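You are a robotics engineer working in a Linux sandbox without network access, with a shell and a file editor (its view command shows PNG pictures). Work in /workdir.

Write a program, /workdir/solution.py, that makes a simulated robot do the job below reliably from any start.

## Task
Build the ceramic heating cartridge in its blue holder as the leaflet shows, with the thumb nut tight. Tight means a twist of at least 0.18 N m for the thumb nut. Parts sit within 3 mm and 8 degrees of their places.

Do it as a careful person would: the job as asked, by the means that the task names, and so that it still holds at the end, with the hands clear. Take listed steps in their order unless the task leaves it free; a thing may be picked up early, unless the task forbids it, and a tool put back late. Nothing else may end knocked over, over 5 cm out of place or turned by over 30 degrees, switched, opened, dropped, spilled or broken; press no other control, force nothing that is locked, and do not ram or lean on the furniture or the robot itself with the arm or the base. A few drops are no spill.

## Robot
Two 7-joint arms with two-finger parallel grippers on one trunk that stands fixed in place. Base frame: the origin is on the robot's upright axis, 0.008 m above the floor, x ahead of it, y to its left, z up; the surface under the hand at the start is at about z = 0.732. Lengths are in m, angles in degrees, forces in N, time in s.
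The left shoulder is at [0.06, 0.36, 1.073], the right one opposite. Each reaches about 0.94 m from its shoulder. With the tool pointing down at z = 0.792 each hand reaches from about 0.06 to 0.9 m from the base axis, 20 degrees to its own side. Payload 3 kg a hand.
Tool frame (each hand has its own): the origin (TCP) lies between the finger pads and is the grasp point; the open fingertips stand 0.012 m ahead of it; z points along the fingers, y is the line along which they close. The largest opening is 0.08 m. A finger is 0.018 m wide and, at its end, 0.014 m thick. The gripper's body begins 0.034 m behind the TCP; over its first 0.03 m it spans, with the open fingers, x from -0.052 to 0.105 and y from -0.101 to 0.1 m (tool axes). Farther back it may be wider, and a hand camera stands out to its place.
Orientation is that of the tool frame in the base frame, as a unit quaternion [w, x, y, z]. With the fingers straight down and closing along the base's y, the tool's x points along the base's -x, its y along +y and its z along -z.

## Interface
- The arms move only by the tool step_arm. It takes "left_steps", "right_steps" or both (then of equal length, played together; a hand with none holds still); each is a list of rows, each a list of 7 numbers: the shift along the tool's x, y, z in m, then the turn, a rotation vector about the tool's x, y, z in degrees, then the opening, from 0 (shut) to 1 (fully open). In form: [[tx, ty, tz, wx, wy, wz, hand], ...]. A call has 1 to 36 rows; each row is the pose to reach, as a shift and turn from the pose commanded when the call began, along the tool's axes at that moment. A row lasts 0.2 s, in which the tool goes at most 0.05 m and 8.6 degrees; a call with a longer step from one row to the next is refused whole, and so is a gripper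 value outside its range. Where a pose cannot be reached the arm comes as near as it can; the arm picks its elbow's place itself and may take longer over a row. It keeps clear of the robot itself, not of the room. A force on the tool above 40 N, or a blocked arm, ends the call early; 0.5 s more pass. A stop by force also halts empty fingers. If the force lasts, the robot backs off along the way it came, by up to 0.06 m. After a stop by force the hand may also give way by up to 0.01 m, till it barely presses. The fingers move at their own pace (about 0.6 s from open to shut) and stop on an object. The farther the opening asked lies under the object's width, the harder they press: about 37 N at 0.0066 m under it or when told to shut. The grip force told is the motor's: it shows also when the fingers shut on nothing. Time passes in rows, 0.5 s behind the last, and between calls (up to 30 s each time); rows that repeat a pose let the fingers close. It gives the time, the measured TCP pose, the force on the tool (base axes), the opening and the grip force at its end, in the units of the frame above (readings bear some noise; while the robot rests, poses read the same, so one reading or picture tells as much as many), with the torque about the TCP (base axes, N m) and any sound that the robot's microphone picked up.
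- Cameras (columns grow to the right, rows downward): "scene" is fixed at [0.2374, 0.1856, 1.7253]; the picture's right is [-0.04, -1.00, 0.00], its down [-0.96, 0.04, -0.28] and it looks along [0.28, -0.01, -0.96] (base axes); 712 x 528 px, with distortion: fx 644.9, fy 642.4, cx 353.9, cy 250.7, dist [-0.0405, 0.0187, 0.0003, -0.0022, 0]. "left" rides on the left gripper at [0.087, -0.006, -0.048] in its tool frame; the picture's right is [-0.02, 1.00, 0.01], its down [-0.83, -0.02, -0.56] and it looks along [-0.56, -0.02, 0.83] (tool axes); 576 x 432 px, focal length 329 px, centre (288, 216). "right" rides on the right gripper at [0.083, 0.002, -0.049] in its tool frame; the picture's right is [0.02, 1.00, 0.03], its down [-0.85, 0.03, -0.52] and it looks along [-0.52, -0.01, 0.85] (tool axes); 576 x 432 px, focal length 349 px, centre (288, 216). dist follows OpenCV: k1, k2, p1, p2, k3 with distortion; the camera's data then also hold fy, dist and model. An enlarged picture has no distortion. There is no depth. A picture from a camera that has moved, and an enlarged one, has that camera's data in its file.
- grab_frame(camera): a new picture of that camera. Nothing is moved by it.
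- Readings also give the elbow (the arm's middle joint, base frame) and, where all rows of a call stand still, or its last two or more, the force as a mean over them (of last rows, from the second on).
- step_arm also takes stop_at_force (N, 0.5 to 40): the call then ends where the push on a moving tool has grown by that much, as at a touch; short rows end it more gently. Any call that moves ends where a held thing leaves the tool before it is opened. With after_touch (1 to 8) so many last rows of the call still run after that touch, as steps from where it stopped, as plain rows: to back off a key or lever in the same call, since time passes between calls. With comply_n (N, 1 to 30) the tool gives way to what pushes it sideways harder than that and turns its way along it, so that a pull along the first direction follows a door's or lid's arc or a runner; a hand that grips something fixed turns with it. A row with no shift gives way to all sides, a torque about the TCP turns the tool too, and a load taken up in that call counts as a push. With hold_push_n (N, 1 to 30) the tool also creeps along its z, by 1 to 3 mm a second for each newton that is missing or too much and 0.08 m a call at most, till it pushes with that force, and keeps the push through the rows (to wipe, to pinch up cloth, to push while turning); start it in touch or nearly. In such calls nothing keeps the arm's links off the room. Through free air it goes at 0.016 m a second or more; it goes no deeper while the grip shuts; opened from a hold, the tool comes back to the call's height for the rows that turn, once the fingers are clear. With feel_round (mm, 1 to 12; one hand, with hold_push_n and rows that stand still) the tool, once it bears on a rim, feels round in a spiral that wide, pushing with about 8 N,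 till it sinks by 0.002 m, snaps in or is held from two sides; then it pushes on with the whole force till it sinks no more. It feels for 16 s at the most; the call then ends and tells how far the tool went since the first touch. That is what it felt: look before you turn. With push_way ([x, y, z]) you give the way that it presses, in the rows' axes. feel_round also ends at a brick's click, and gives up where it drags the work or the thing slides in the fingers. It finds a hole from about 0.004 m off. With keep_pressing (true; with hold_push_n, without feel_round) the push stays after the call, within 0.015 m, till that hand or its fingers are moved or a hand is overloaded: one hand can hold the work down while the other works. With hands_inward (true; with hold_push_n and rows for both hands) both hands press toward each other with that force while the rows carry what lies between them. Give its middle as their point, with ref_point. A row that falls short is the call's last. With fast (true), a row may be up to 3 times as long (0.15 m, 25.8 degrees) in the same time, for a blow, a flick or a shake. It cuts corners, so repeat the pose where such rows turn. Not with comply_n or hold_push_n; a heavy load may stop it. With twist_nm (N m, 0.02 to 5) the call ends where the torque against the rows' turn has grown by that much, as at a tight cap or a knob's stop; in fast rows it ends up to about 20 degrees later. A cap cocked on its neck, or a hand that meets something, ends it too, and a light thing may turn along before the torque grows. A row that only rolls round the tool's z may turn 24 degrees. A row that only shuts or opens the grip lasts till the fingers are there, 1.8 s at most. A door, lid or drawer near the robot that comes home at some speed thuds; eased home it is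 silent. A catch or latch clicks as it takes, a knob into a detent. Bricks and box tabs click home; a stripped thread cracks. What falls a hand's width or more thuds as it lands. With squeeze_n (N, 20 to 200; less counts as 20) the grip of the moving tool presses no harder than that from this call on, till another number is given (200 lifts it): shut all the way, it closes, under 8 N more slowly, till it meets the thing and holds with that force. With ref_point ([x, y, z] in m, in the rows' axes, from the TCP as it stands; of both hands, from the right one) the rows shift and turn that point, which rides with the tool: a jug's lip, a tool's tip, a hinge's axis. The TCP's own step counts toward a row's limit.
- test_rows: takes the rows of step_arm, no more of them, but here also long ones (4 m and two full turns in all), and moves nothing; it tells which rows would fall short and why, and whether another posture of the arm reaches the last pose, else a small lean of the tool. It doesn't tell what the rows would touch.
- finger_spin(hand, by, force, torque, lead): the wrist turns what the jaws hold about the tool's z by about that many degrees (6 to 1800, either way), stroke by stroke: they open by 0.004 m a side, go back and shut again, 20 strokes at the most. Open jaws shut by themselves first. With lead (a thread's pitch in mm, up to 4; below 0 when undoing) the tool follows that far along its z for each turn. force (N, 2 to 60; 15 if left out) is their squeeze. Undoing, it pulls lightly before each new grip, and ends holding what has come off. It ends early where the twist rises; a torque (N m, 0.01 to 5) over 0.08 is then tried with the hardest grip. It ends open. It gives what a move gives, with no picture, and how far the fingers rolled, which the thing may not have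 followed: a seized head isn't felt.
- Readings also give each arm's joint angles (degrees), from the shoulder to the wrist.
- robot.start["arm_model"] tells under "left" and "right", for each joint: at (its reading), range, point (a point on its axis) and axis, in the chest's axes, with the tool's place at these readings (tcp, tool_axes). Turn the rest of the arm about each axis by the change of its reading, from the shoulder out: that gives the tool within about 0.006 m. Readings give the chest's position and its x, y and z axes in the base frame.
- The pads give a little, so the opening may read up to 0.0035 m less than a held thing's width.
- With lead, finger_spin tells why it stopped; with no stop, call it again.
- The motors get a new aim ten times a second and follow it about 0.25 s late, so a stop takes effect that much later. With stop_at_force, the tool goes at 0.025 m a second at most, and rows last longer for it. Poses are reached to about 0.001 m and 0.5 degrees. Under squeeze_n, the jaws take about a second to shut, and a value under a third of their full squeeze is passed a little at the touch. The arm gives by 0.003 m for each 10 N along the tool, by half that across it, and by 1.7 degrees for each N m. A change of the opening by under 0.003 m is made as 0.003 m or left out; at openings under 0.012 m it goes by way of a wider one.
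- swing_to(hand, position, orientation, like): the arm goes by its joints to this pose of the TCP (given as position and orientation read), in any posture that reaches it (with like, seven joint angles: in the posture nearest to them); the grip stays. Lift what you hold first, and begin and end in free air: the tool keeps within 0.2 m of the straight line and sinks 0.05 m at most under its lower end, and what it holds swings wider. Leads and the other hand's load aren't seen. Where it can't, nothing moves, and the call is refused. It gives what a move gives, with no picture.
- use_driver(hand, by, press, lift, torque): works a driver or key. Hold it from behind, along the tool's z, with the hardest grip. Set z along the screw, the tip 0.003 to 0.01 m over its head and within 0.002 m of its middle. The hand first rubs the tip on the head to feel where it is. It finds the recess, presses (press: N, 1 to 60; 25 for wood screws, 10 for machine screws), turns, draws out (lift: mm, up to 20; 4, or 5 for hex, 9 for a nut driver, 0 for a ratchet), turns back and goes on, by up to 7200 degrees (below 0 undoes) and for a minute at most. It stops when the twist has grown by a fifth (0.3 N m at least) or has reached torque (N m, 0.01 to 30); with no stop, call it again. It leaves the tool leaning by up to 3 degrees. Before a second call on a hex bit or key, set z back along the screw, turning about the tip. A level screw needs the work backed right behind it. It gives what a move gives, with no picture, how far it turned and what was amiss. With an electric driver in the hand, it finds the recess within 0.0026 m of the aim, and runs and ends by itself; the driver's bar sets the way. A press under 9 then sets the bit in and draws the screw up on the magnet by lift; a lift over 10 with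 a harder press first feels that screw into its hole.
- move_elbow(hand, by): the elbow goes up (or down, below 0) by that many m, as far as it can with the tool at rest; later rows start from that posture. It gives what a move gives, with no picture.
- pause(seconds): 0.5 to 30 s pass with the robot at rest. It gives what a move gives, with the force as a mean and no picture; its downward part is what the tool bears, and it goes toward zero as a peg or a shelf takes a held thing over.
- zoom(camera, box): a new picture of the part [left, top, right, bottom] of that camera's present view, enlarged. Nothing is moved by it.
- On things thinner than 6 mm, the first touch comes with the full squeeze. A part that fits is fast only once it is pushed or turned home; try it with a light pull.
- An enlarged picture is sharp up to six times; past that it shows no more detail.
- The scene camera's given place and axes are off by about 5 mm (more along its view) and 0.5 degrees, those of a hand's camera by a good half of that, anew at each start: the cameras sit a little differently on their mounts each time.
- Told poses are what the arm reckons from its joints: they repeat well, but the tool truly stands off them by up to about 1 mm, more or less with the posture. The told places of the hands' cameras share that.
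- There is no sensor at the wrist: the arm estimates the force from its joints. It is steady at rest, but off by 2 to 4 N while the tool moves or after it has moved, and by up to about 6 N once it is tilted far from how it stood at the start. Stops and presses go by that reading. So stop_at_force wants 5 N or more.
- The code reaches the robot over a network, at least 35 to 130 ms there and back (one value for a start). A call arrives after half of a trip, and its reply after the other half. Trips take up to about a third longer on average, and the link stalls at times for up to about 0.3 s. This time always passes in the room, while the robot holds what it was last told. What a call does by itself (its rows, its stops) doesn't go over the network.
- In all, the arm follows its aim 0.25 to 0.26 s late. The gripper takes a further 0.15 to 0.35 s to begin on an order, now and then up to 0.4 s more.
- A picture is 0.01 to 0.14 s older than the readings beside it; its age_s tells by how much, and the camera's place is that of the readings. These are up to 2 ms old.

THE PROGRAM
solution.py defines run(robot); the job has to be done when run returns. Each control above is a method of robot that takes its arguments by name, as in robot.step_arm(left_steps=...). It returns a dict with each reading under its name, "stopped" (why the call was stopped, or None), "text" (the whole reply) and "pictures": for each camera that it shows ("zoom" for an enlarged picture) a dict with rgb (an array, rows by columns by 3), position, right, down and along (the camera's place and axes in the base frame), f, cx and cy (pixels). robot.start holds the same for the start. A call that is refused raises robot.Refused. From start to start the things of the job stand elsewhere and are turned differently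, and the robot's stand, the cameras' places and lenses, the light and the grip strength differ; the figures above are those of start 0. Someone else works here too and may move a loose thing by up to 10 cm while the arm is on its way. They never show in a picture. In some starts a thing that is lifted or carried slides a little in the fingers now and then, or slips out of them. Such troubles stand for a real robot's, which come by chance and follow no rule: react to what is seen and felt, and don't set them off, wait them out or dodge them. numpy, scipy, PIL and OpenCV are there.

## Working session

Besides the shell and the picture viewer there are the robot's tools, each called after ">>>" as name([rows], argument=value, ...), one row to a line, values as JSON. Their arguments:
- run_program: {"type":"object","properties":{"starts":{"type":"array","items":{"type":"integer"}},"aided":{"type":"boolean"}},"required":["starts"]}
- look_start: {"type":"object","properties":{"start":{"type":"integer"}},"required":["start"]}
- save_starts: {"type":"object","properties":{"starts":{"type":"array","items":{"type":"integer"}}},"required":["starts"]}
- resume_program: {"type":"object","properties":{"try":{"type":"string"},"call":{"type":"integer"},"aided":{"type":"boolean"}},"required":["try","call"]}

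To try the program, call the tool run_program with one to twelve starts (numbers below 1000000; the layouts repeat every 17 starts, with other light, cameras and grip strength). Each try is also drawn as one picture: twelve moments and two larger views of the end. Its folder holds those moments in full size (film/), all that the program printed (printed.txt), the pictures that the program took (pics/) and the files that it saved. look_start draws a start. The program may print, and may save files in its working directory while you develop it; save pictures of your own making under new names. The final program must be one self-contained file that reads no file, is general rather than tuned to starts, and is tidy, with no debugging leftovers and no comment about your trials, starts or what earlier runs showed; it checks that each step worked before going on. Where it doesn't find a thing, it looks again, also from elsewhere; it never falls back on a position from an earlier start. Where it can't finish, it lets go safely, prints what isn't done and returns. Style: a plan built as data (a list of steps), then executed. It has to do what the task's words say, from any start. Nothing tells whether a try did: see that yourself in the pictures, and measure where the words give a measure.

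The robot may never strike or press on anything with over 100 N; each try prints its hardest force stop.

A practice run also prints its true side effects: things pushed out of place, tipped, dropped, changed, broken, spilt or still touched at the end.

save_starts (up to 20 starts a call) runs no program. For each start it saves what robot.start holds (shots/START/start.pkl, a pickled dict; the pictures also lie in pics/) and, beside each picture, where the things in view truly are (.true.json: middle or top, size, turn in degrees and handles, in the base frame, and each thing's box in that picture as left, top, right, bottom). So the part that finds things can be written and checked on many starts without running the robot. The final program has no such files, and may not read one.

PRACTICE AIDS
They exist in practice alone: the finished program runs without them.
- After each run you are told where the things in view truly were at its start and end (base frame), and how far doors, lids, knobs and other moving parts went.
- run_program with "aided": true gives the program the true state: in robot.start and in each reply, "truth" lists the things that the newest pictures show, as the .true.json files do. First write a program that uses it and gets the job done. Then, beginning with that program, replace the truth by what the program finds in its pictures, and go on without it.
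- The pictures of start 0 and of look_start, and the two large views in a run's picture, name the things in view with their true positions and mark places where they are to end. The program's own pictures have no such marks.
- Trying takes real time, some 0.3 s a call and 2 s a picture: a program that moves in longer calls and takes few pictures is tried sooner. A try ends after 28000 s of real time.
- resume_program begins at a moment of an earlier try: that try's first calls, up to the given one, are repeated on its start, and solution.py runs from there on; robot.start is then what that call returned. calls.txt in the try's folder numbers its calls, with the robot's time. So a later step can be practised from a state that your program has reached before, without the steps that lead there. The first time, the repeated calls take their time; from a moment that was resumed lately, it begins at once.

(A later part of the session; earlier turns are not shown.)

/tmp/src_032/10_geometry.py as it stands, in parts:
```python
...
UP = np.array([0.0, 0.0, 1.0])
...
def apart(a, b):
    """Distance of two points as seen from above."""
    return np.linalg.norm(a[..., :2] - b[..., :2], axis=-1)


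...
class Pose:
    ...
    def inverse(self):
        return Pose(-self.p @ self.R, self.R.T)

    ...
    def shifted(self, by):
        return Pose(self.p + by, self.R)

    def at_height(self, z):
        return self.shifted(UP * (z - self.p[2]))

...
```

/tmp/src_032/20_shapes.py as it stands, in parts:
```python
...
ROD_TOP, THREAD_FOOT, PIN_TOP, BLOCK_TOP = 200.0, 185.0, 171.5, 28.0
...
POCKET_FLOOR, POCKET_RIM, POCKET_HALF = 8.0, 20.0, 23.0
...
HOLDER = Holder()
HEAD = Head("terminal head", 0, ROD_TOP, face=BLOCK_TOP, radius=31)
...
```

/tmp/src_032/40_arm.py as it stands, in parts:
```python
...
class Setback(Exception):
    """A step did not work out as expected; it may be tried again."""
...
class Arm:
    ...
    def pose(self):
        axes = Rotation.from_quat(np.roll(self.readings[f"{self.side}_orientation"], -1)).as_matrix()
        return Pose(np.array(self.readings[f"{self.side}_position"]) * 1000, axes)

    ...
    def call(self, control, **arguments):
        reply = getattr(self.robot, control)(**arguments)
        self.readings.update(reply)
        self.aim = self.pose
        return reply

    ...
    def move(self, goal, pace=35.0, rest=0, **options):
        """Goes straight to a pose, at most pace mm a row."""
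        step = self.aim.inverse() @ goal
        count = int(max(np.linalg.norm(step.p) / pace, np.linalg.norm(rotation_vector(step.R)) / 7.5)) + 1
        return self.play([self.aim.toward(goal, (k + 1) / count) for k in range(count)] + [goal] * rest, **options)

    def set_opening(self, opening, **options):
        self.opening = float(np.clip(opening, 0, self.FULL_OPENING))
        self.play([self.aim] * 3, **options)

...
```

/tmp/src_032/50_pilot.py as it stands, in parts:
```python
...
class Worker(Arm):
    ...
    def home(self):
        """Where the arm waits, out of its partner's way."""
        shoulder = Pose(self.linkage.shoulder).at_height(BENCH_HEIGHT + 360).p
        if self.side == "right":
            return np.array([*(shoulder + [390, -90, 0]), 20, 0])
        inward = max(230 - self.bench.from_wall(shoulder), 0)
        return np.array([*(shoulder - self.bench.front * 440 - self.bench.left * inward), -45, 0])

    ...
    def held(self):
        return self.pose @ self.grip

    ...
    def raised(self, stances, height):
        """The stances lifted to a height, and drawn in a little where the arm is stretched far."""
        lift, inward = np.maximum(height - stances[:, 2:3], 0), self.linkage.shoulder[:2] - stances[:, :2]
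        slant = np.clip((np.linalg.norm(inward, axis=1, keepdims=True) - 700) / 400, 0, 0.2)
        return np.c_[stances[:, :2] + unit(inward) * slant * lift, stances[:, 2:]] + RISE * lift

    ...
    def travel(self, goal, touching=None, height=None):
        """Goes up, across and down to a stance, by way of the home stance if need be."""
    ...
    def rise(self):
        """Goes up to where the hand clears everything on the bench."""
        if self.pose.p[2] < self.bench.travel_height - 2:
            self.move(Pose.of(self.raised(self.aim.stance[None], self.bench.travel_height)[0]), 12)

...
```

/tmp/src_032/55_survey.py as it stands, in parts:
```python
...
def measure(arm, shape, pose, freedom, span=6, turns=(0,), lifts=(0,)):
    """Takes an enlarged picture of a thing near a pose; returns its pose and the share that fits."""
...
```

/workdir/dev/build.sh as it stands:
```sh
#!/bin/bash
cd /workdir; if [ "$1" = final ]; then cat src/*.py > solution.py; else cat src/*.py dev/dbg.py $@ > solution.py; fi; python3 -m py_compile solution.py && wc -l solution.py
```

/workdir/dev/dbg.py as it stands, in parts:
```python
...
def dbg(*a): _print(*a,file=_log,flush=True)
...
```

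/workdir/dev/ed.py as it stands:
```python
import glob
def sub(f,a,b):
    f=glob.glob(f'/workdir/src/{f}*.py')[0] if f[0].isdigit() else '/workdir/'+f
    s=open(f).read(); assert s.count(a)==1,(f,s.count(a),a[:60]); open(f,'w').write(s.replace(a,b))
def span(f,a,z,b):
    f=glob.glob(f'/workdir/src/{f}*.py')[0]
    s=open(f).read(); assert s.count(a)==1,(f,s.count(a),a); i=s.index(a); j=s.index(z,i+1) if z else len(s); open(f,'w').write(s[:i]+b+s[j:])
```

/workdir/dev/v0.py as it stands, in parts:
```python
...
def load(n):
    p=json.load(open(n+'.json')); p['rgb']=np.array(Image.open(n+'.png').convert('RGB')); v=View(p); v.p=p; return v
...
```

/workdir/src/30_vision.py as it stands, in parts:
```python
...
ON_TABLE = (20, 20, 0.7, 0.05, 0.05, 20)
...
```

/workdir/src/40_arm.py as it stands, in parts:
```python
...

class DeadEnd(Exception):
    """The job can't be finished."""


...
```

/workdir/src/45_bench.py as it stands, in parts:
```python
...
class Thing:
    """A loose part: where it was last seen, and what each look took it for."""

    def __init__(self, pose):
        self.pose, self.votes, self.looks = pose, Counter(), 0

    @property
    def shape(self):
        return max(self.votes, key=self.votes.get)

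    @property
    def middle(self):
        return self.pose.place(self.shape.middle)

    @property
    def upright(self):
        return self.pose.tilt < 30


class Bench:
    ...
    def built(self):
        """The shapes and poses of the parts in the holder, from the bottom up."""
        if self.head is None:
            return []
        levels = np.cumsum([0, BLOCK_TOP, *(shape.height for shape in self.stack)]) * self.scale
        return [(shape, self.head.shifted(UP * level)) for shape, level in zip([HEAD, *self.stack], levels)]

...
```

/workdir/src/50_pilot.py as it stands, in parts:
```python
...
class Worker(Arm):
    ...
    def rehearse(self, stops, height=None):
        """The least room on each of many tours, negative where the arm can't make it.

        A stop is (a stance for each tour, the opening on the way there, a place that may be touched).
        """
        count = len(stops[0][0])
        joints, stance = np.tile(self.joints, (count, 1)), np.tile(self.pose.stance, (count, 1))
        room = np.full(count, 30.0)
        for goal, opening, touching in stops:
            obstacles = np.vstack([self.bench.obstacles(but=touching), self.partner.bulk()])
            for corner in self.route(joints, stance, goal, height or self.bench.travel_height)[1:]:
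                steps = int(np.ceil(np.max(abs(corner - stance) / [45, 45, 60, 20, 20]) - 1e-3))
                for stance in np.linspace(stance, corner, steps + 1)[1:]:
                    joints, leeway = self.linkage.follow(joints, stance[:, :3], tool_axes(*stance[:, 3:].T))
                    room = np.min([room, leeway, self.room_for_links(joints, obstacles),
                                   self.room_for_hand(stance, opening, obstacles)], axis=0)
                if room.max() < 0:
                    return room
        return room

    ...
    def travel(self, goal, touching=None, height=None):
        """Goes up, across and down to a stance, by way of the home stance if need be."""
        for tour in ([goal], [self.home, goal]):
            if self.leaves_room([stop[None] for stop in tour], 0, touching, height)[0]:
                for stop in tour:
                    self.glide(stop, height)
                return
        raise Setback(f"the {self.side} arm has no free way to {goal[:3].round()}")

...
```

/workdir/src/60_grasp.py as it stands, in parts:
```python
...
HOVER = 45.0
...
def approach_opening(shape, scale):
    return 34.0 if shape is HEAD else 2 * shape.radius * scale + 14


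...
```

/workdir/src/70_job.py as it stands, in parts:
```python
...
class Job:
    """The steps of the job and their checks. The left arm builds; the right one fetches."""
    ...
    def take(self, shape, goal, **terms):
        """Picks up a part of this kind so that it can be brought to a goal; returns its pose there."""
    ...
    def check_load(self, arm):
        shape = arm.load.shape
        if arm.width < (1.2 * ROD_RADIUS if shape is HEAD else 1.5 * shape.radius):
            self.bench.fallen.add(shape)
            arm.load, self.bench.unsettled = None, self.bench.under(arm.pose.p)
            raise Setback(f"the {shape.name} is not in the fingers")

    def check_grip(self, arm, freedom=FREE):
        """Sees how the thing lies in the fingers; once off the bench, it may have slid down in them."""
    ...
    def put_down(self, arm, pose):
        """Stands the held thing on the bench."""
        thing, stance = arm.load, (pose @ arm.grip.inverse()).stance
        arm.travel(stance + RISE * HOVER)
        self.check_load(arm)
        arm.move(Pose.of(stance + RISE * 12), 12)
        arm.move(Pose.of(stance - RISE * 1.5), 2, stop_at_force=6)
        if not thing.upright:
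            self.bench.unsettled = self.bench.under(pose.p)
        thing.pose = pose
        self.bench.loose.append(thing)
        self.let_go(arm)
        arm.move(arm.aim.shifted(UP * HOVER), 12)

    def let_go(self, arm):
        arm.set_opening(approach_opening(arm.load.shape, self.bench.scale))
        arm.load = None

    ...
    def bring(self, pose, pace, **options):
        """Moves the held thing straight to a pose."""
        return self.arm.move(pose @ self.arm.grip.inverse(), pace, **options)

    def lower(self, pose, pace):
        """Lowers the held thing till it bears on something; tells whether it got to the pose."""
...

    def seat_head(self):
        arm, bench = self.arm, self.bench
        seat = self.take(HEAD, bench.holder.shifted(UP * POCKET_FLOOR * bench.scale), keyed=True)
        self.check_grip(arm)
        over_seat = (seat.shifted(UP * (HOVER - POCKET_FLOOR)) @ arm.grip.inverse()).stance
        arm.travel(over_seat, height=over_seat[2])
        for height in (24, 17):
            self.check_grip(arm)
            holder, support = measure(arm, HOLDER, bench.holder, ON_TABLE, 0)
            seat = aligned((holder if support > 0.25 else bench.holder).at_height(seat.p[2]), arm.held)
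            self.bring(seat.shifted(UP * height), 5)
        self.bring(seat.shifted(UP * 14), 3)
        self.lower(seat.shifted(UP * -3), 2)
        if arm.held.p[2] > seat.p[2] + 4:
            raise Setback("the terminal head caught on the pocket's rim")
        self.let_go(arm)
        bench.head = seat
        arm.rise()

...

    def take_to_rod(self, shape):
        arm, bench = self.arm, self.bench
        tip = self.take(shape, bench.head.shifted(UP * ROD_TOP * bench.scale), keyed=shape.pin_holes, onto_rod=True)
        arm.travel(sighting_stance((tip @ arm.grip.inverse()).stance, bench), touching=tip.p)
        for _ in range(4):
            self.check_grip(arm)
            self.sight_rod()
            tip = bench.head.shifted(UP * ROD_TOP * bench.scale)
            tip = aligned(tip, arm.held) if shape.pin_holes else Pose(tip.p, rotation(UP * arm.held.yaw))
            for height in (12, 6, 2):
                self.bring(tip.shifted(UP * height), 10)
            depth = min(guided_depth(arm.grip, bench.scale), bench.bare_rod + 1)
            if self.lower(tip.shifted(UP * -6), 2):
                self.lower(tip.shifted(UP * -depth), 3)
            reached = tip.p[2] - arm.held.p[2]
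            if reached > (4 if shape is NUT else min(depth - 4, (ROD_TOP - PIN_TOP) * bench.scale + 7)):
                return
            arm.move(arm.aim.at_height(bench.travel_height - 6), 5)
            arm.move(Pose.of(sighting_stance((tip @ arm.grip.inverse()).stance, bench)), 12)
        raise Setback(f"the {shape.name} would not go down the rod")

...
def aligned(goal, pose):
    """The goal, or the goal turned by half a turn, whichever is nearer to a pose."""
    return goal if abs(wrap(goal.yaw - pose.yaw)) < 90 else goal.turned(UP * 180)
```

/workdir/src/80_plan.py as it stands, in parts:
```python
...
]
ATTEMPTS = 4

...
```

```bash
cd /workdir && grep -h "left the tool" runs/03[23]*/log.txt | cut -c1-260 | head -5; cat /tmp/a.py; sed -n 1,60p dev/mock.py
```

```text
#145 t=163.4 l step_arm n=4  p=[435.4 229.1 798.1] yaw -119.9 lean 44.9 w=6.5 g=0.0 F=[ 0.4 -0.5  1.4] M=-0.02 q=[ 31  18   1 147 -73  48 -22] stopped in row 4 (left hand): the held thing left the tool; the commanded pose is now the measured one 
#281 t=321.8 l step_arm n=16  p=[538.   46.5 874.9] yaw -164.9 lean 0.3 w=0.0 g=31.5 F=[ 0.  -0.7 -0.8] M=0.06 q=[  23   21   10  123   -6   36 -127] stopped in row 4 (left hand): the held thing left the tool; the commanded pose is now the measured one 
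PRINT Trouble with 'put a wound segment on the rod': the left arm was stopped on its way: stopped in row 4 (left hand): the held thing left the tool; the commanded pose is now the measured one [330s]
#116 t=139.1 l step_arm n=4  p=[580.7 373.5 967. ] yaw 89.9 lean -0.1 w=0.0 g=30.1 F=[-1.   2.9  0.1] M=-0.12 q=[  4   3  -6 131   0  45  88] stopped in row 4 (left hand): the held thing left the tool; the commanded pose is now the measured one 
#409 t=477.5 l step_arm n=4  p=[355.7 538.7 800.5] yaw -45.0 lean 30.1 w=0.0 g=13.2 F=[ 0.8 -1.7 -0.3] M=0.06 q=[-17  11  -6 154 -48  37 -24] stopped in row 4 (left hand): the held thing left the tool; the commanded pose is now the measured one 
__name__='x'
exec(open('/workdir/dev/mock.py').read())
start,T,F=world(20); R=Mock(start); J=Job(R,[HEAD,*STACK]); B=J.bench; A=J.arm; R.w=35
B.holder=Pose([611.2,168.8,746],rotation(UP*86.4)); B.scale=.946; B.height=746; B.left_edge,B.front_edge=348,300; B.fixtures=F; B.head=B.holder.shifted(UP*7.6)
J.helper.glide(J.helper.home,SURVEY_HEIGHT)
for st,q,goal in (([653.8,290,808.1,45,45],[1,50,-4,84,32,85,28],[567,205,986,141.7,45]),([576.4,345.3,808,-150,45],[1,22,2,135,-125,29,-27],[578,214,986,127,45])):
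    st=np.array(st,float); P=Pose.of(st); q,_=A.linkage.follow(np.array([q],float),P.p[None],P.R[None]); O=np.vstack([B.obstacles(),J.helper.bulk()])
    cs=A.route(q,st[None],np.array([goal],float),B.travel_height); print(np.vstack(cs)); s=st[None]
    for c in cs[1:]:
        n=int(np.ceil(np.max(abs(c-s)/[45,45,60,20,20])-1e-3))
        for s in np.linspace(s,c,n+1)[1:]:
            q,l=A.linkage.follow(q,s[:,:3],tool_axes(*s[:,3:].T)); print(s[0].round(),q[0].round(),l.round(),A.room_for_links(q,O).round(),A.room_for_hand(s,35,O).round())
print(A.linkage.limits)
"""offline planner test with perfect vision"""
exec(open('/workdir/dev/lib.py').read())
cv2.setNumThreads(1)
from multiprocessing import Pool
import os
OUT=pickle.load(open('/tmp/out.pkl','rb'))
def world(s):
    f=f'/tmp/world{s}.pkl'
    if not os.path.exists(f):
        D=data(s); V=[mkview(r) for r in D['wide']]
        B=Bench([]); B.holder=Pose(*OUT[s][:2]); B.scale=OUT[s][2]; B.height=B.holder.p[2]; B.left_edge,B.front_edge=350,300
        pickle.dump((D['start'],D['truth'],find_fixtures(V,B)),open(f,'wb'))
    return pickle.load(open(f,'rb'))
class Mock:
    def __init__(s,start):
        s.start=start; s.S=dict(start); ch=Pose(np.array(start['chest position'])*1e3); s.rows=0; s.bad=0
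        s.K={a:Linkage(start['arm_model'][a],ch,a) for a in('left','right')}
    def pose(s,a): return Pose(np.array(s.S[a+'_position'])*1e3,Rotation.from_quat(np.roll(s.S[a+'_orientation'],-1)).as_matrix())
    def grab_frame(s,camera):
        c=s.pose(camera)@Pose([87,0,-48],Rotation.from_matrix(np.array([[0,1,0],[-.83,0,-.56],[-.56,0,.83]]).T).as_matrix())
        return {'pictures':{camera:dict(position=c.p/1e3,right=c.R[:,0],down=c.R[:,1],along=c.R[:,2],f=340,cx=288,cy=216,rgb=np.zeros((432,576,3)))}}
    def step_arm(s,**k):
        a='left' if 'left_steps' in k else 'right'; P0=s.pose(a); q=np.array([s.S[a+'_joint angles']])
        for r in k[a+'_steps']:
            P=P0@Pose(np.array(r[:3])*1e3,rotation(r[3:6])); q,ok=s.K[a].follow(q,P.p[None],P.R[None]); s.rows+=1
            s.bad+=np.linalg.norm(s.K[a].forward(q)[2][0]-P.p)>1
        s.S.update({a+'_position':P.p/1e3,a+'_orientation':np.roll(Rotation.from_matrix(P.R).as_quat(),1),a+'_joint angles':q[0],a+'_width':r[6]*.08 or s.w/1e3,'stopped':None}); return s.S
    def swing_to(s,hand,like,**k): s.S[hand+'_joint angles']=like; return s.S
    def finger_spin(s,**k): return {**s.S,'stopped':'twist'}
    def pause(s,**k): return s.S
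def sim(a):
    s,seed=a; start,T,F=world(s); R=Mock(start); J=Job(R,[HEAD,*STACK]); B=J.bench; rng=np.random.default_rng(seed*100+s)
    B.holder=Pose(*OUT[s][:2]); B.scale=OUT[s][2]; B.height=B.holder.p[2]; B.left_edge,B.front_edge=350,300; B.fixtures=F
    for t in T:
        for k in KINDS:
            if k.name==t['name']: B.note(k,Pose(np.array(t['centre'])*1e3,rotation(UP*(t['yaw']+(rng.uniform(0,180) if seed else 0)))),1)
    if seed:
        for t in B.loose:
            for _ in range(20):
                p=t.pose.p+heading(rng.uniform(0,360))*rng.uniform(30,100); O=B.obstacles(but=t.pose.p)
                if (apart(O,p)-O[:,3]).min()>t.shape.radius+8 and B.from_edges(p)>30: t.pose=Pose(p,t.pose.R); break
    notes=[]; G=globals(); pt=PT
    def plan(arm,things,*a,**k):
        r=pt(arm,things,*a,**k)
        if r: R.w=5.6 if r.thing.shape is HEAD else r.thing.shape.radius*2; notes.append(('' if k.get('onto_rod') or k.get('keyed') else '>'+arm.side[0].upper())+'!'*('most_fall' in k)+r.thing.shape.name[:3]+'%d'%r.grasp[4])
        return r
    G['plan_transfer']=plan; G['calibrate']=lambda *a:None; G['measure']=lambda arm,shape,pose,*a,**k:(pose,1.)
    Job.confirm=lambda *a:True; Job.check_grip=lambda *a:None; Job.sight_rod=lambda *a:None; Job.top_part_sits=lambda *a:True
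    t0=time.time(); J.helper.glide(J.helper.home,SURVEY_HEIGHT); J.arm.glide(np.array([*B.holder.p[:2],1060,-40,0]),1060)
    for shape in [HEAD,*STACK]:
        try: J.seat_head() if shape is HEAD else J.thread(shape)
        except Setback as e:
            notes.append(f'FAIL {e} '+str([(np.round([-(t.pose.p-B.holder.p)@B.front,(t.pose.p-B.holder.p)@B.left]).tolist(),t.pose.p[:2].round().tolist()) for t in B.all_of(shape)])); break
    print(a,' '.join(notes),'rows',R.rows,'bad',R.bad,'%.0fs'%(time.time()-t0),flush=True)
    return J if __name__!='__main__' else None
PT=plan_transfer
if __name__=='__main__':
    with Pool(2) as P: P.map(sim,[(s,int(k)) for k in sys.argv[1:] for s in range(10,27)],1)
```

```bash
cd /workdir && cat > /tmp/e.py <<'EOF'
import sys; sys.path.insert(0,'/workdir/dev')
from ed import *
sub('50','''        """Goes up, across and down to a stance, by way of the home stance if need be."""
        for tour in ([goal], [self.home, goal]):
''','''        """Goes up, across and down to a stance; if need be with the hand upright, or by way of its home."""
        upright = self.raised(np.array([self.pose.stance, goal]), height or self.bench.travel_height) * [1, 1, 1, 1, 0]
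        for tour in ([goal], [*upright, goal], [self.home, goal]):
''')
sub('50','[45, 45, 60, 20, 20]','[45, 45, 60, 14, 20]')
sub('80','ATTEMPTS = 4','ATTEMPTS = 6')
sub('40','''class DeadEnd(Exception):''','''class Slip(Setback):
    """A part has left the fingers."""


class DeadEnd(Exception):''')
sub('70','''            raise Setback(f"the {shape.name} is not in the fingers")''','''            raise Slip(f"the {shape.name} is not in the fingers")''')
sub('70','''        return self.arm.move(pose @ self.arm.grip.inverse(), pace, **options)
''','''        stopped = self.arm.move(pose @ self.arm.grip.inverse(), pace, **options)
        self.check_load(self.arm)
        return stopped
''')
sub('70','''        self.let_go(arm)
        arm.move(arm.aim.shifted(UP * HOVER), 12)

    def let_go(self, arm):
        arm.set_opening(approach_opening(arm.load.shape, self.bench.scale))
''','''        self.let_go(arm, thing.shape)
        arm.move(arm.aim.shifted(UP * HOVER), 12)

    def let_go(self, arm, shape):
        arm.set_opening(approach_opening(shape, self.bench.scale))
''')
span('70','    def seat_head(self):','    def take_to_rod(self, shape):','''    @contextlib.contextmanager
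    def placing(self, shape):
        """Ends with the hand opened and lifted, also if the part slips out right over its place and may be in it."""
        try:
            yield
        except Slip:
            if apart(self.bench.unsettled, self.bench.holder.p) > 12:
                raise
        self.let_go(self.arm, shape)
        self.arm.rise()

    def seat_head(self):
        bench = self.bench
        seat = self.take(HEAD, bench.holder.shifted(UP * POCKET_FLOOR * bench.scale), keyed=True)
        with self.placing(HEAD):
            self.lead_into_pocket(seat)
        bench.head = seat

    def lead_into_pocket(self, seat):
        arm, bench = self.arm, self.bench
        self.check_grip(arm)
        over_seat = (seat.shifted(UP * (HOVER - POCKET_FLOOR)) @ arm.grip.inverse()).stance
        arm.travel(over_seat, height=over_seat[2])
        for height in (24, 17):
            self.check_grip(arm)
            holder, support = measure(arm, HOLDER, bench.holder, ON_TABLE, 0)
            seat = aligned((holder if support > 0.25 else bench.holder).at_height(seat.p[2]), arm.held)
            self.bring(seat.shifted(UP * height), 5)
        self.bring(seat.shifted(UP * 14), 3)
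        self.lower(seat.shifted(UP * -3), 2)
        if arm.held.p[2] > seat.p[2] + 4:
            raise Setback("the terminal head caught on the pocket's rim")

    def thread(self, shape):
        bench = self.bench
        tip = self.take(shape, bench.head.shifted(UP * ROD_TOP * bench.scale), keyed=shape.pin_holes, onto_rod=True)
        with self.placing(shape):
            self.lead_down_rod(shape, tip)
        bench.stack.append(shape)

''')
sub('70','''    def take_to_rod(self, shape):
        arm, bench = self.arm, self.bench
        tip = self.take(shape, bench.head.shifted(UP * ROD_TOP * bench.scale), keyed=shape.pin_holes, onto_rod=True)
''','''    def lead_down_rod(self, shape, tip):
        """Leads the held part down the rod, as far as the hand can follow it."""
        arm, bench = self.arm, self.bench
''')
EOF
python3 /tmp/e.py && dev/build.sh && grep -n "bench.head = \|\.head =" src/*.py; grep -h "fit#.* seat_head blue holder" runs/033*/log.txt | cut -c1-200 | head -24; grep -h -A1 "CALIBRATE" runs/033_start12[7-9]/log.txt | grep CALIB | cut -c1-200
```

```text
2001 solution.py
src/45_bench.py:31:        self.holder = self.head = None
src/45_bench.py:64:        self.head = self.head and self.head.at_height(height + POCKET_FLOOR * scale)
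src/70_job.py:254:        bench.head = seat
src/70_job.py:306:            bench.head = pose.at_height(bench.head.p[2])
src/70_job.py:327:            bench.head = None
  fit#97 seat_head blue holder <[618.92 166.37 729.01] yaw 81.1 tilt 0.0> sup 0.73 moved [ 1.53  0.18 -1.52] 
  fit#99 seat_head blue holder <[618.78 166.53 729.16] yaw 81.1 tilt 0.0> sup 0.74 moved [ 1.39  0.34 -1.37] 
  fit#97 seat_head blue holder <[646.12  92.21 728.88] yaw 83.4 tilt 0.0> sup 0.59 moved [ 0.78  0.26 -1.11] 
  fit#99 seat_head blue holder <[646.    92.31 728.89] yaw 83.4 tilt 0.0> sup 0.60 moved [ 0.66  0.35 -1.1 ] 
  fit#89 seat_head blue holder <[588.4  259.97 742.75] yaw 98.4 tilt 0.0> sup 0.67 moved [ 0.43  0.6  -1.1 ] 
  fit#91 seat_head blue holder <[588.19 260.24 742.82] yaw 98.4 tilt 0.0> sup 0.74 moved [ 0.22  0.87 -1.03] 
  fit#104 seat_head blue holder <[509.43 226.65 748.23] yaw 95.4 tilt 0.0> sup 0.77 moved [ 0.18 -0.09 -1.08] 
  fit#106 seat_head blue holder <[509.48 226.48 748.4 ] yaw 95.4 tilt 0.0> sup 0.76 moved [ 0.23 -0.27 -0.9 ] 
  fit#119 seat_head blue holder <[564.19 381.58 738.18] yaw 100.6 tilt 0.0> sup 0.72 moved [ 0.24  0.32 -1.31] 
  fit#121 seat_head blue holder <[564.13 381.63 738.06] yaw 100.6 tilt 0.0> sup 0.78 moved [ 0.18  0.38 -1.43] 
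  fit#94 seat_head blue holder <[511.22 219.24 735.44] yaw 95.4 tilt 0.0> sup 0.76 moved [-0.56 -1.36 -0.99] 
  fit#96 seat_head blue holder <[511.18 220.6  735.06] yaw 95.5 tilt 0.0> sup 0.46 moved [-0.59 -0.   -1.37] 
  fit#151 seat_head blue holder <[552.27 237.05 744.24] yaw 89.1 tilt 0.0> sup 0.71 moved [ 0.32  0.39 -1.48] 
  fit#153 seat_head blue holder <[552.18 236.77 744.01] yaw 89.1 tilt 0.0> sup 0.73 moved [ 0.23  0.11 -1.7 ] 
  fit#150 seat_head blue holder <[570.12 202.98 740.65] yaw 92.6 tilt 0.0> sup 0.57 moved [-0.1   0.58 -0.64] 
  fit#152 seat_head blue holder <[570.16 202.91 740.49] yaw 92.7 tilt 0.0> sup 0.69 moved [-0.06  0.51 -0.81] 
  fit#98 seat_head blue holder <[564.34 355.27 739.53] yaw 104.8 tilt 0.0> sup 0.64 moved [ 0.02  0.3  -1.65] 
  fit#100 seat_head blue holder <[564.14 355.13 739.65] yaw 104.7 tilt 0.0> sup 0.70 moved [-0.18  0.17 -1.54] 
  fit#99 seat_head blue holder <[615.05  72.62 734.12] yaw 81.6 tilt 0.0> sup 0.75 moved [-0.64 -0.45 -1.63] 
  fit#101 seat_head blue holder <[615.15  72.77 734.1 ] yaw 81.7 tilt 0.0> sup 0.80 moved [-0.54 -0.3  -1.65] 
  fit#132 seat_head blue holder <[539.52 212.89 730.25] yaw 92.3 tilt 0.0> sup 0.74 moved [ 0.26 -0.2  -1.51] 
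  fit#134 seat_head blue holder <[539.72 212.8  730.38] yaw 92.3 tilt 0.0> sup 0.77 moved [ 0.46 -0.28 -1.38] 
  fit#115 seat_head blue holder <[580.53 315.61 737.4 ] yaw 101.0 tilt 0.0> sup 0.72 moved [-0.13 -0.79 -0.79] 
  fit#117 seat_head blue holder <[580.75 315.78 737.64] yaw 101.1 tilt 0.0> sup 0.73 moved [ 0.09 -0.63 -0.55] 
  CALIBRATE ((<[645.34  91.96 732.26] yaw 83.3 tilt 0.0>, np.float64(0.9708714212591366)), array([-0.16, -4.24,  7.97]), array([ 0.24, -0.14,  0.12])) (19.7s)
  CALIBRATE ((<[461.9   63.69 729.99] yaw 121.2 tilt 0.0>, np.float64(0.9851038251747544)), array([-0.36, -3.47,  7.44]), array([ 0.39, -0.11,  0.12])) (28.9s)
  CALIBRATE ((<[587.97 259.37 744.46] yaw 98.2 tilt 0.0>, np.float64(1.042664458715084)), array([ 0.73, -2.17,  3.72]), array([ 0.12, -0.25,  0.21])) (20.6s)
  CALIBRATE ((<[445.43 216.59 743.85] yaw 75.9 tilt 0.0>, np.float64(1.050345830078341)), array([ 0.  , -1.89,  3.52]), array([ 0.25, -0.12,  0.07])) (23.0s)
  CALIBRATE ((<[509.25 226.75 750.34] yaw 95.3 tilt 0.0>, np.float64(1.074712037602714)), array([ 2.93,  0.93, -2.41]), array([-0.05,  0.16,  0.03])) (21.4s)
  CALIBRATE ((<[482.59 -57.63 749.31] yaw 176.8 tilt 0.0>, np.float64(1.0810972974427355)), array([ 2.03,  0.3 , -2.25]), array([-0.11,  0.31, -0.05])) (30.0s)
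```

```bash
cd /workdir && cat > /tmp/e.py <<'EOF'
import sys; sys.path.insert(0,'/workdir/dev')
from ed import *
span('70','    def seat_head(self):','    def thread(self, shape):','''    def seat_head(self):
        seat = self.take(HEAD, self.bench.seat, keyed=True)
        with self.placing(HEAD):
            self.lead_into_pocket(seat)
        self.bench.head = self.bench.seat

    def lead_into_pocket(self, seat):
        arm, bench = self.arm, self.bench
        self.check_grip(arm)
        over_seat = (seat.shifted(UP * (HOVER - POCKET_FLOOR)) @ arm.grip.inverse()).stance
        arm.travel(over_seat, height=over_seat[2])
        for height in (24, 17):
            self.check_grip(arm)
            holder, support = measure(arm, HOLDER, bench.holder, ON_TABLE, 0)
            if support > 0.3:
                bench.holder = holder.at_height(bench.height)
            seat = aligned(bench.seat, arm.held)
            self.bring(seat.shifted(UP * height), 5)
        self.bring(seat.shifted(UP * 14), 3)
        self.lower(seat.shifted(UP * -3), 2)
        if arm.held.p[2] > seat.p[2] + 4:
            raise Setback("the terminal head caught on the pocket's rim")

''')
sub('45','''    @property
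    def travel_height(self):''','''    @property
    def seat(self):
        """The terminal head's place in the holder."""
        return self.holder.shifted(UP * POCKET_FLOOR * self.scale)

    @property
    def travel_height(self):''')
sub('45','self.head.at_height(height + POCKET_FLOOR * scale)','self.head.at_height(self.seat.p[2])')
EOF
python3 /tmp/e.py
cat > dev/chaos2.py <<'EOF'

_bring=Job.bring; _c2={}
def _b(self,pose,pace,**o):
    arm=self.arm; key=len(self.bench.built()); _c2[key]=_c2.get(key,0)+1
    if _c2[key]==(4 if key==0 else 5) and key in (0,1,3,8):
        arm.set_opening(arm.width+10); arm.call('pause',seconds=0.5)
        if key==0: arm.move(arm.aim.shifted(UP*20))
        arm.set_opening(0); dbg('CHAOS',key,arm.width)
        self.check_load(arm)
    return _bring(self,pose,pace,**o)
Job.bring=_b
EOF
dev/build.sh dev/chaos2.py
```

```text
2018 solution.py
```

>>> run_program(starts=[1009,1010], aided=true)

```text
start 1009: the program ran to its end; ended at 628 s after 430 calls; force stops 0; side effects: none; picture: runs/037_start1009/film.png
truly, at the start (base frame, m): terminal head middle [0.517, 0.45, 0.836], turned 70.0 degrees; white spacer middle [0.542, 0.193, 0.746], turned -138.0 degrees; white spacer middle [0.666, 0.256, 0.746], turned 178.0 degrees; wound segment middle [0.457, 0.244, 0.746], turned -128.0 degrees; wound segment middle [0.416, 0.45, 0.746], turned -18.0 degrees; wound segment middle [0.639, 0.026, 0.746], turned -172.0 degrees; wound segment middle [0.598, 0.526, 0.746], turned -32.0 degrees; brown end piece middle [0.814, 0.124, 0.744], turned 5.0 degrees; thick washer middle [0.576, 0.084, 0.739], turned 123.0 degrees; thumb nut middle [0.711, 0.296, 0.744], turned 66.0 degrees; copper short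 element middle [0.876, -0.029, 0.803], turned -76.0 degrees
truly, at the end (base frame, m): terminal head middle [0.556, 0.332, 0.844], turned 102.0 degrees; white spacer middle [0.556, 0.332, 0.782], turned -76.0 degrees; white spacer middle [0.556, 0.332, 0.804], turned -74.0 degrees; wound segment middle [0.555, 0.332, 0.871], turned -78.0 degrees; wound segment middle [0.556, 0.332, 0.893], turned -78.0 degrees; wound segment middle [0.556, 0.333, 0.826], turned 100.0 degrees; wound segment middle [0.556, 0.332, 0.848], turned -82.0 degrees; brown end piece middle [0.556, 0.332, 0.913], turned -78.0 degrees; thick washer middle [0.555, 0.332, 0.926], turned 120.0 degrees; thumb nut middle [0.556, 0.332, 0.939], turned 14.0 degrees
The thumb nut withstands 0.46 N m.

start 1010: the program ran to its end; ended at 877 s after 614 calls; force stops 0; side effects: none; picture: runs/037_start1010/film.png
truly, at the start (base frame, m): terminal head middle [0.707, 0.321, 0.843], turned 66.0 degrees; white spacer middle [0.738, 0.033, 0.756], turned 140.0 degrees; white spacer middle [0.723, -0.222, 0.756], turned 104.0 degrees; wound segment middle [0.742, 0.122, 0.756], turned 75.0 degrees; wound segment middle [0.632, -0.074, 0.756], turned -64.0 degrees; wound segment middle [0.69, 0.185, 0.756], turned -88.0 degrees; wound segment middle [0.737, -0.078, 0.756], turned 2.0 degrees; brown end piece middle [0.62, -0.144, 0.754], turned -106.0 degrees; thick washer middle [0.391, -0.101, 0.749], turned 158.0 degrees; thumb nut middle [0.451, -0.009, 0.754], turned 100.0 degrees; round cover middle [0.655, -0.587, 0.909], turned -101.0 degrees; copper short element middle [0.78, -0.406, 0.81], turned -101.0 degrees
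truly, at the end (base frame, m): terminal head middle [0.642, 0.057, 0.851], turned 78.0 degrees; white spacer middle [0.643, 0.056, 0.812], turned 77.0 degrees; white spacer middle [0.642, 0.056, 0.791], turned 79.0 degrees; wound segment middle [0.642, 0.057, 0.899], turned 77.0 degrees; wound segment middle [0.643, 0.057, 0.834], turned -103.0 degrees; wound segment middle [0.642, 0.057, 0.856], turned -103.0 degrees; wound segment middle [0.643, 0.057, 0.877], turned 77.0 degrees; brown end piece middle [0.643, 0.057, 0.918], turned -104.0 degrees; thick washer middle [0.643, 0.057, 0.931], turned 155.0 degrees; thumb nut middle [0.642, 0.057, 0.944], turned -63.0 degrees; round cover middle [0.655, -0.587, 0.909], turned -101.0 degrees; small boiler middle [0.666, -0.589, 0.82], turned -101.0 degrees; copper short element middle [0.78, -0.406, 0.81], turned -101.0 degrees
Trouble with 'put a thumb nut on the rod': the thumb nut would not go down the rod
The thumb nut withstands 0.34 N m.
```

```bash
cd /workdir && grep -n "CHAOS" runs/037_start1010/log.txt; awk '/Done: put a thick washer/{f=1} f' runs/037_start1010/log.txt | cut -c1-190 | grep -v "step_arm n=[123] " | head -90
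```

```text
163:CHAOS 0 0.0
287:CHAOS 1 0.0
376:CHAOS 3 4.6
506:CHAOS 8 4.7
PRINT Done: put a thick washer on the rod [419s]
#425 t=539.3 l step_arm n=4  p=[659.8  56.6 998.7] yaw -164.8 lean 14.9 w=41.7 g=0.2 F=[-0.4 -0.2  0. ] M=-0.02 q=[  23   20    6  105  -18   45 -125]  
  rec#235 [773.  17. 744.] None None [0.02, 0.02, 0.04, 0.04, 0.04, 0.04, 0.04]
  rec#236 [751.  64. 744.] None None [0.04, 0.04, 0.06, 0.04, 0.06]
  rec#237 [791.  64. 744.] None None [0.05, 0.04, 0.05, 0.06, 0.06, 0.06, 0.05]
  LOOK_AROUND [('thumb', 4, [450.0, -8.0])] (2.6s)
  PLAN_TRANSFER ('left', ('thumb nut', array([450.41,  -8.43, 760.95, 195.  ,   0.  ]), <[642.82  56.71 949.06] yaw -0.0 tilt 0.0>)) (0.5s)
#430 t=544.0 l step_arm n=13  p=[451.2  -8.4 805.3] yaw -164.9 lean 0.5 w=38.7 g=0.1 F=[ 0.9  0.5 -0.1] M=0.02 q=[  32   26   10  129  -11   26 -114]  
  rec#238 [450.  -8. 744.] thumb nut <[450.17  -8.89 743.66] yaw -0.0 tilt 0.0> [0.16, 0.14, 0.7, 0.66, 0.12, 0.67, 0.7]
  rec#239 [468.  -4. 744.] thumb nut <[450.15  -8.94 743.68] yaw -0.0 tilt 0.0> [0.11, 0.16, 0.23, 0.74, 0.15, 0.72, 0.7]
  rec#240 [489.  -3. 744.] None None [0.07, 0.14, 0.23, 0.18, 0.09, 0.17, 0.23]
  rec#241 [428.  42. 744.] None None [0.07, 0.04, 0.04, 0.07, 0.17]
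  rec#242 [524.  10. 744.] None None [0.07, 0.08, 0.07, 0.08, 0.1]
  fit#243 confirm thumb nut <[450.51  -8.82 744.01] yaw -0.0 tilt 0.0> sup 0.96 moved [-0.15  0.07 -0.21] [0.96]
#439 t=548.1 l step_arm n=5 {'stop_at_force': 8} p=[450.3  -8.8 761. ] yaw -165.1 lean -0.1 w=38.7 g=0.0 F=[-0.2  0.   1.4] M=0.18 q=[  33   32    9  127  -13   21 -113]  
  fit#244 check_grip thumb nut <[451.24  -9.03 744.81] yaw -0.0 tilt 0.0> sup 0.80 moved [0.73 0.29 0.58] [0.8]
#442 t=551.5 l step_arm n=4  p=[450.6  -8.  805.2] yaw -165.1 lean -0.1 w=25.0 g=23.8 F=[-0.4 -0.8 -1.3] M=0.03 q=[  31   26   11  129  -11   26 -114]  
#443 t=555.7 l step_arm n=18  p=[641.7  56.  992.5] yaw -165.1 lean -0.1 w=25.0 g=23.9 F=[ 0.  -0.5 -0.1] M=0.08 q=[  20   23    8   99   -4   58 -135]  
  fit#245 check_grip thumb nut <[644.86  56.97 978.7 ] yaw -0.0 tilt 0.9> sup 0.93 moved [2.72 1.1  2.29] [0.93, 0.92, 0.26, 0.3]
  fit#246 sight_rod rod's tip <[642.8   56.99 752.1 ] yaw 79.7 tilt 0.0> sup 0.86 moved [-0.06  0.04 -0.  ] 
#449 t=559.7 l step_arm n=5 {'stop_at_force': 6} p=[639.7  55.6 964.9] yaw -164.9 lean 0.6 w=25.0 g=24.0 F=[-1.3 -0.8  0.3] M=0.06 q=[  20   24    8  102   -4   53 -135] stopped in row 3 (le
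#450 t=561.5 l step_arm n=6  p=[639.4  55.6 992.7] yaw -164.9 lean 0.6 w=25.0 g=23.9 F=[-0.4 -0.4 -1.8] M=-0.09 q=[  20   22    8  100   -4   57 -135]  
  fit#247 check_grip thumb nut <[642.26  57.07 979.22] yaw -0.4 tilt 0.9> sup 0.93 moved [ 0.51 -0.31  0.47] [0.93, 0.92, 0.26, 0.26]
  fit#248 sight_rod rod's tip <[643.    56.87 752.07] yaw 79.7 tilt 0.0> sup 0.98 moved [-0.05 -0.07 -0.03] 
#457 t=566.1 l step_arm n=5 {'stop_at_force': 6} p=[639.5  55.9 965. ] yaw -165.5 lean 1.4 w=25.0 g=24.3 F=[ 0.6  0.2 -0.1] M=-0.01 q=[  20   24    8  102   -5   53 -134] stopped in row 3 (l
#458 t=567.9 l step_arm n=6  p=[639.3  55.8 992.1] yaw -165.5 lean 1.3 w=25.0 g=24.3 F=[ 1.1 -1.1 -0.3] M=-0.02 q=[  20   22    9  101   -5   56 -135]  
  fit#249 check_grip thumb nut <[641.46  56.74 980.73] yaw -0.4 tilt 0.3> sup 0.89 moved [1.11 0.   0.92] [0.89, 0.34, 0.29, 0.3]
  fit#250 sight_rod rod's tip <[642.91  56.72 752.1 ] yaw 79.7 tilt 0.0> sup 0.92 moved [ 0.2   0.05 -0.01] 
#465 t=572.6 l step_arm n=5 {'stop_at_force': 6} p=[637.9  55.6 964.9] yaw -165.5 lean 2.3 w=24.9 g=24.0 F=[ 0.9 -0.5  0.7] M=0.03 q=[  20   24    9  103   -6   52 -133] stopped in row 4 (le
#466 t=574.3 l step_arm n=6  p=[637.7  55.5 992.7] yaw -165.5 lean 2.3 w=24.9 g=24.3 F=[-0.5  0.3 -1.6] M=-0.05 q=[  20   22    9  102   -6   56 -134]  
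  fit#251 check_grip thumb nut <[641.32  56.34 980.93] yaw -0.4 tilt 0.4> sup 0.93 moved [1.08 0.23 0.81] [0.93, 0.91, 0.27, 0.27]
  fit#252 sight_rod rod's tip <[642.66  56.7  752.11] yaw 79.7 tilt 0.0> sup 0.92 moved [-0.   -0.06  0.  ] 
#473 t=579.2 l step_arm n=6 {'stop_at_force': 6} p=[636.9  55.2 964.2] yaw -165.5 lean 2.2 w=24.9 g=24.2 F=[-0.3  0.5 -0.3] M=-0.01 q=[  20   24    9  103   -7   52 -133] stopped in row 4 (l
#474 t=581.0 l step_arm n=6  p=[636.9  56.  993.4] yaw -165.5 lean 2.2 w=24.9 g=23.7 F=[-0.3  0.  -1.1] M=-0.09 q=[  20   22   10  102   -6   56 -134]  
PRINT Trouble with 'put a thumb nut on the rod': the thumb nut would not go down the rod [468s]
#479 t=589.2 l step_arm n=17  p=[598.1 272.7 800.7] yaw -165.6 lean 2.0 w=24.9 g=23.4 F=[-1.1 -0.5  0.2] M=0.06 q=[   7   27    2  129   -4   23 -153]  
#481 t=591.9 l step_arm n=7 {'stop_at_force': 6} p=[597.9 272.7 761.5] yaw -165.6 lean 2.3 w=24.9 g=24.0 F=[-0.5 -0.4  1. ] M=0.17 q=[   8   32    1  127   -5   18 -152] stopped in row 5 (le
#483 t=594.8 l step_arm n=4  p=[598.  273.2 805.9] yaw -165.6 lean 2.3 w=39.9 g=0.1 F=[ 0.3 -0.5 -0.8] M=-0.04 q=[   6   26    2  129   -5   23 -152]  
  PLAN_TRANSFER ('left', ('thumb nut', array([603.95, 273.91, 761.  , 195.  ,   0.  ]), <[642.69  56.62 949.11] yaw -0.4 tilt 0.4>)) (0.6s)
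  rec#253 [604. 274. 744.] thumb nut <[600.48 273.26 744.03] yaw -0.0 tilt 0.0> [0.15, 0.18, 0.65, 0.77, 0.11, 0.77, 0.65]
  rec#254 [671. 236. 744.] None None [0.04, 0.06, 0.1, 0.07, 0.04, 0.1, 0.09]
  fit#255 confirm thumb nut <[600.62 273.36 744.09] yaw 0.0 tilt 0.0> sup 0.94 moved [ 0.13  0.1  -0.14] [0.94]
#490 t=599.5 l step_arm n=5 {'stop_at_force': 8} p=[599.9 273.7 761.5] yaw -165.3 lean 0.1 w=39.9 g=0.0 F=[ 0.8 -0.7  1.1] M=0.2 q=[   5   33    3  126   -5   22 -153]  
  fit#256 check_grip thumb nut <[601.2  273.32 744.93] yaw 0.0 tilt 0.0> sup 0.92 moved [0.58 0.46 0.7 ] [0.92]
#493 t=602.7 l step_arm n=4  p=[600.6 274.1 806.1] yaw -165.3 lean 0.1 w=24.9 g=24.2 F=[ 0.2  0.5 -1.8] M=0.15 q=[   4   26    4  127   -5   27 -153]  
#494 t=606.9 l step_arm n=18  p=[642.9  57.4 993.5] yaw -165.6 lean -0.1 w=24.9 g=24.4 F=[0.  0.4 0.2] M=0.02 q=[  17   23   12   99   -5   58 -135]  
  fit#257 check_grip thumb nut <[643.91  57.49 976.47] yaw -0.2 tilt 2.4> sup 0.93 moved [ 0.43  0.24 -0.77] [0.93, 0.93, 0.28, 0.28]
  fit#258 sight_rod rod's tip <[643.19  56.78 752.11] yaw 79.7 tilt 0.0> sup 0.87 moved [-0.01 -0.08  0.  ] 
#500 t=611.1 l step_arm n=5 {'stop_at_force': 6} p=[643.4  56.9 959.8] yaw -165.6 lean -2.7 w=24.9 g=23.7 F=[ 0.2 -0.2  0. ] M=0.1 q=[  16   27   12   99   -4   57 -136]  
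#503 t=614.9 l step_arm n=4  p=[643.3  56.8 999.1] yaw -165.5 lean -2.5 w=39.9 g=0.0 F=[ 0.3 -1.2 -0.6] M=0.03 q=[  16   24   12   96   -4   62 -136]  
  fit#259 find_top_part thumb nut <[642.61  56.29 940.29] yaw 79.7 tilt 0.0> sup 0.95 moved [-2.72 -1.11  5.01] [0.35, 0.95, 0.95]
PRINT Done: put a thumb nut on the rod [496s]
  fit#260 find_top_part thumb nut <[642.65  56.32 940.24] yaw 79.7 tilt 0.0> sup 0.94 moved [-2.68 -1.09  4.96] [0.36, 0.94, 0.94]
#506 t=618.6 l step_arm n=14  p=[643.1  56.7 976.7] yaw -74.5 lean 0.2 w=39.9 g=0.1 F=[ 0.1 -1.1 -0.9] M=0.05 q=[ 27  24   1 100  -1  56 -46]  
#507 t=620.0 l step_arm n=4 {'stop_at_force': 8} p=[643.1  56.7 956.4] yaw -74.5 lean 0.2 w=39.9 g=0.0 F=[ 0.4 -0.8  1.2] M=0.11 q=[ 27  26   1 101  -1  54 -46]  
#508 t=683.7 l finger_spin n=0 {'by': 1080, 'lead': 1.0, 'torque': 0.2} p=[642.   56.6 953.6] yaw 115.2 lean 0.8 w=39.1 g=0.1 F=[ 0.7 -0.6 -0.7] M=0.02 q=[  -9   32   42  101  -25   56 -202]
#510 t=690.0 l step_arm n=23  p=[641.9  56.4 998.7] yaw -101.0 lean 0.2 w=39.1 g=0.0 F=[ 0.4 -0.3  0.3] M=0.08 q=[  9  24  21  98 -10  60 -67]  
  fit#261 find_top_part thumb nut <[642.79  56.79 937.19] yaw 79.7 tilt 0.0> sup 0.96 moved [-0.13  1.49  1.92] [0.96, 0.96, 0.96]
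#514 t=693.4 l step_arm n=4 {'stop_at_force': 8} p=[643.2  57.1 953.5] yaw -78.2 lean -0.1 w=39.1 g=0.1 F=[-1.  -1.2  0.7] M=0.12 q=[ 12  27  17 101 -10  54 -45]  
#515 t=757.2 l finger_spin n=0 {'by': 1080, 'lead': 1.0, 'torque': 0.2} p=[642.2  56.9 950.1] yaw 111.2 lean 0.5 w=39.0 g=0.1 F=[-0.2 -2.5 -1.2] M=-0.03 q=[ -12   35   46  100  -29   57 -204
#517 t=763.5 l step_arm n=23  p=[642.7  56.8 999. ] yaw -103.6 lean 0.0 w=39.0 g=0.1 F=[ 0.7 -1.5 -0.9] M=-0.02 q=[  6  24  25  98 -12  60 -69]  
#519 t=765.8 l swing_to n=0  p=[642.4  56.4 999.5] yaw -90.2 lean 0.2 w=39.0 g=0.0 F=[ 0.8 -1.  -0.8] M=-0.15 q=[ 24  23   4  98  -2  60 -62]  
  fit#262 find_top_part thumb nut <[642.5   56.93 934.23] yaw 79.7 tilt 0.0> sup 0.97 moved [ 0.12 -1.02 -1.05] [0.97, 0.96, 0.29]
#521 t=767.2 l step_arm n=4  p=[642.9  56.7 972.2] yaw -73.4 lean -0.3 w=39.0 g=0.1 F=[-0.6 -1.   0.8] M=0.04 q=[ 25  24   2 100  -1  56 -45]  
#522 t=768.8 l step_arm n=5 {'stop_at_force': 8} p=[642.9  57.  951.5] yaw -73.4 lean -0.3 w=39.0 g=0.1 F=[-0.9 -1.   0.9] M=0.1 q=[ 25  26   2 101  -1  53 -45]  
#523 t=787.4 l finger_spin n=0 {'by': 1080, 'lead': 1.0, 'torque': 0.2} p=[642.3  57.  951.1] yaw -180.0 lean 0.2 w=39.1 g=0.0 F=[-0.4 -2.4 -0.3] M=0.11 q=[   8   27   22  101  -12   54 -145
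#525 t=792.5 l step_arm n=17  p=[642.9  56.8 999.1] yaw -79.9 lean -0.2 w=39.1 g=0.0 F=[ 1.1 -1.4 -0.6] M=-0.03 q=[ 19  23   9  99  -4  59 -50]  
  fit#263 find_top_part thumb nut <[642.21  57.07 933.82] yaw 79.7 tilt 0.0> sup 0.97 moved [ 0.32 -0.97 -1.45] [0.97]
  fit#264 find_top_part thumb nut <[642.37  57.06 934.01] yaw 79.7 tilt 0.0> sup 0.96 moved [ 0.48 -0.97 -1.26] [0.96, 0.96, 0.33]
#529 t=795.0 l step_arm n=5 {'stop_at_force': 8} p=[642.8  56.9 951.4] yaw -75.0 lean 0.3 w=39.1 g=0.1 F=[-1.5 -1.1  0.4] M=0.09 q=[ 20  26   8 100  -5  54 -45]  
#548 t=811.6 l step_arm n=12  p=[642.   56.7 951.8] yaw -75.0 lean -0.1 w=39.1 g=0.0 F=[ 0.7 -0.4 -0.5] M=0.16 q=[ 21  26   8 101  -4  54 -45]  
#569 t=832.8 l step_arm n=13  p=[642.8  56.8 951.9] yaw -74.9 lean 0.0 w=39.4 g=0.1 F=[-0.4 -0.4  0.1] M=0.0 q=[ 19  26   9 101  -5  54 -44]  
#590 t=852.9 l step_arm n=13  p=[642.7  56.  948.1] yaw -74.8 lean 0.4 w=39.3 g=0.0 F=[-0.6 -0.6 -0.9] M=0.01 q=[ 20  26   8 100  -5  54 -44]  
PRINT The thumb nut withstands 0.34 N m. [899s]
#611 t=871.6 l step_arm n=4  p=[ 642.8   57.2 1000.5] yaw -165.4 lean -0.1 w=39.4 g=0.1 F=[ 0.7 -1.4 -1.1] M=-0.04 q=[   6   24   24   98  -11   60 -131]  
  fit#265 find_top_part thumb nut <[642.22  56.64 933.99] yaw 79.7 tilt 0.0> sup 0.93 moved [-0.96 -0.14 -1.29] [0.93]
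PRINT Done: screw the thumb nut tight [900s]
#614 t=876.6 l step_arm n=18  p=[ 479.8  209.8 1091.8] yaw -44.9 lean -0.4 w=39.4 g=0.1 F=[ 0.9 -1.4 -0.5] M=-0.01 q=[  0 -20  18 136   7  63 -31]  
PRINT Done: take the hands away [902s]
```

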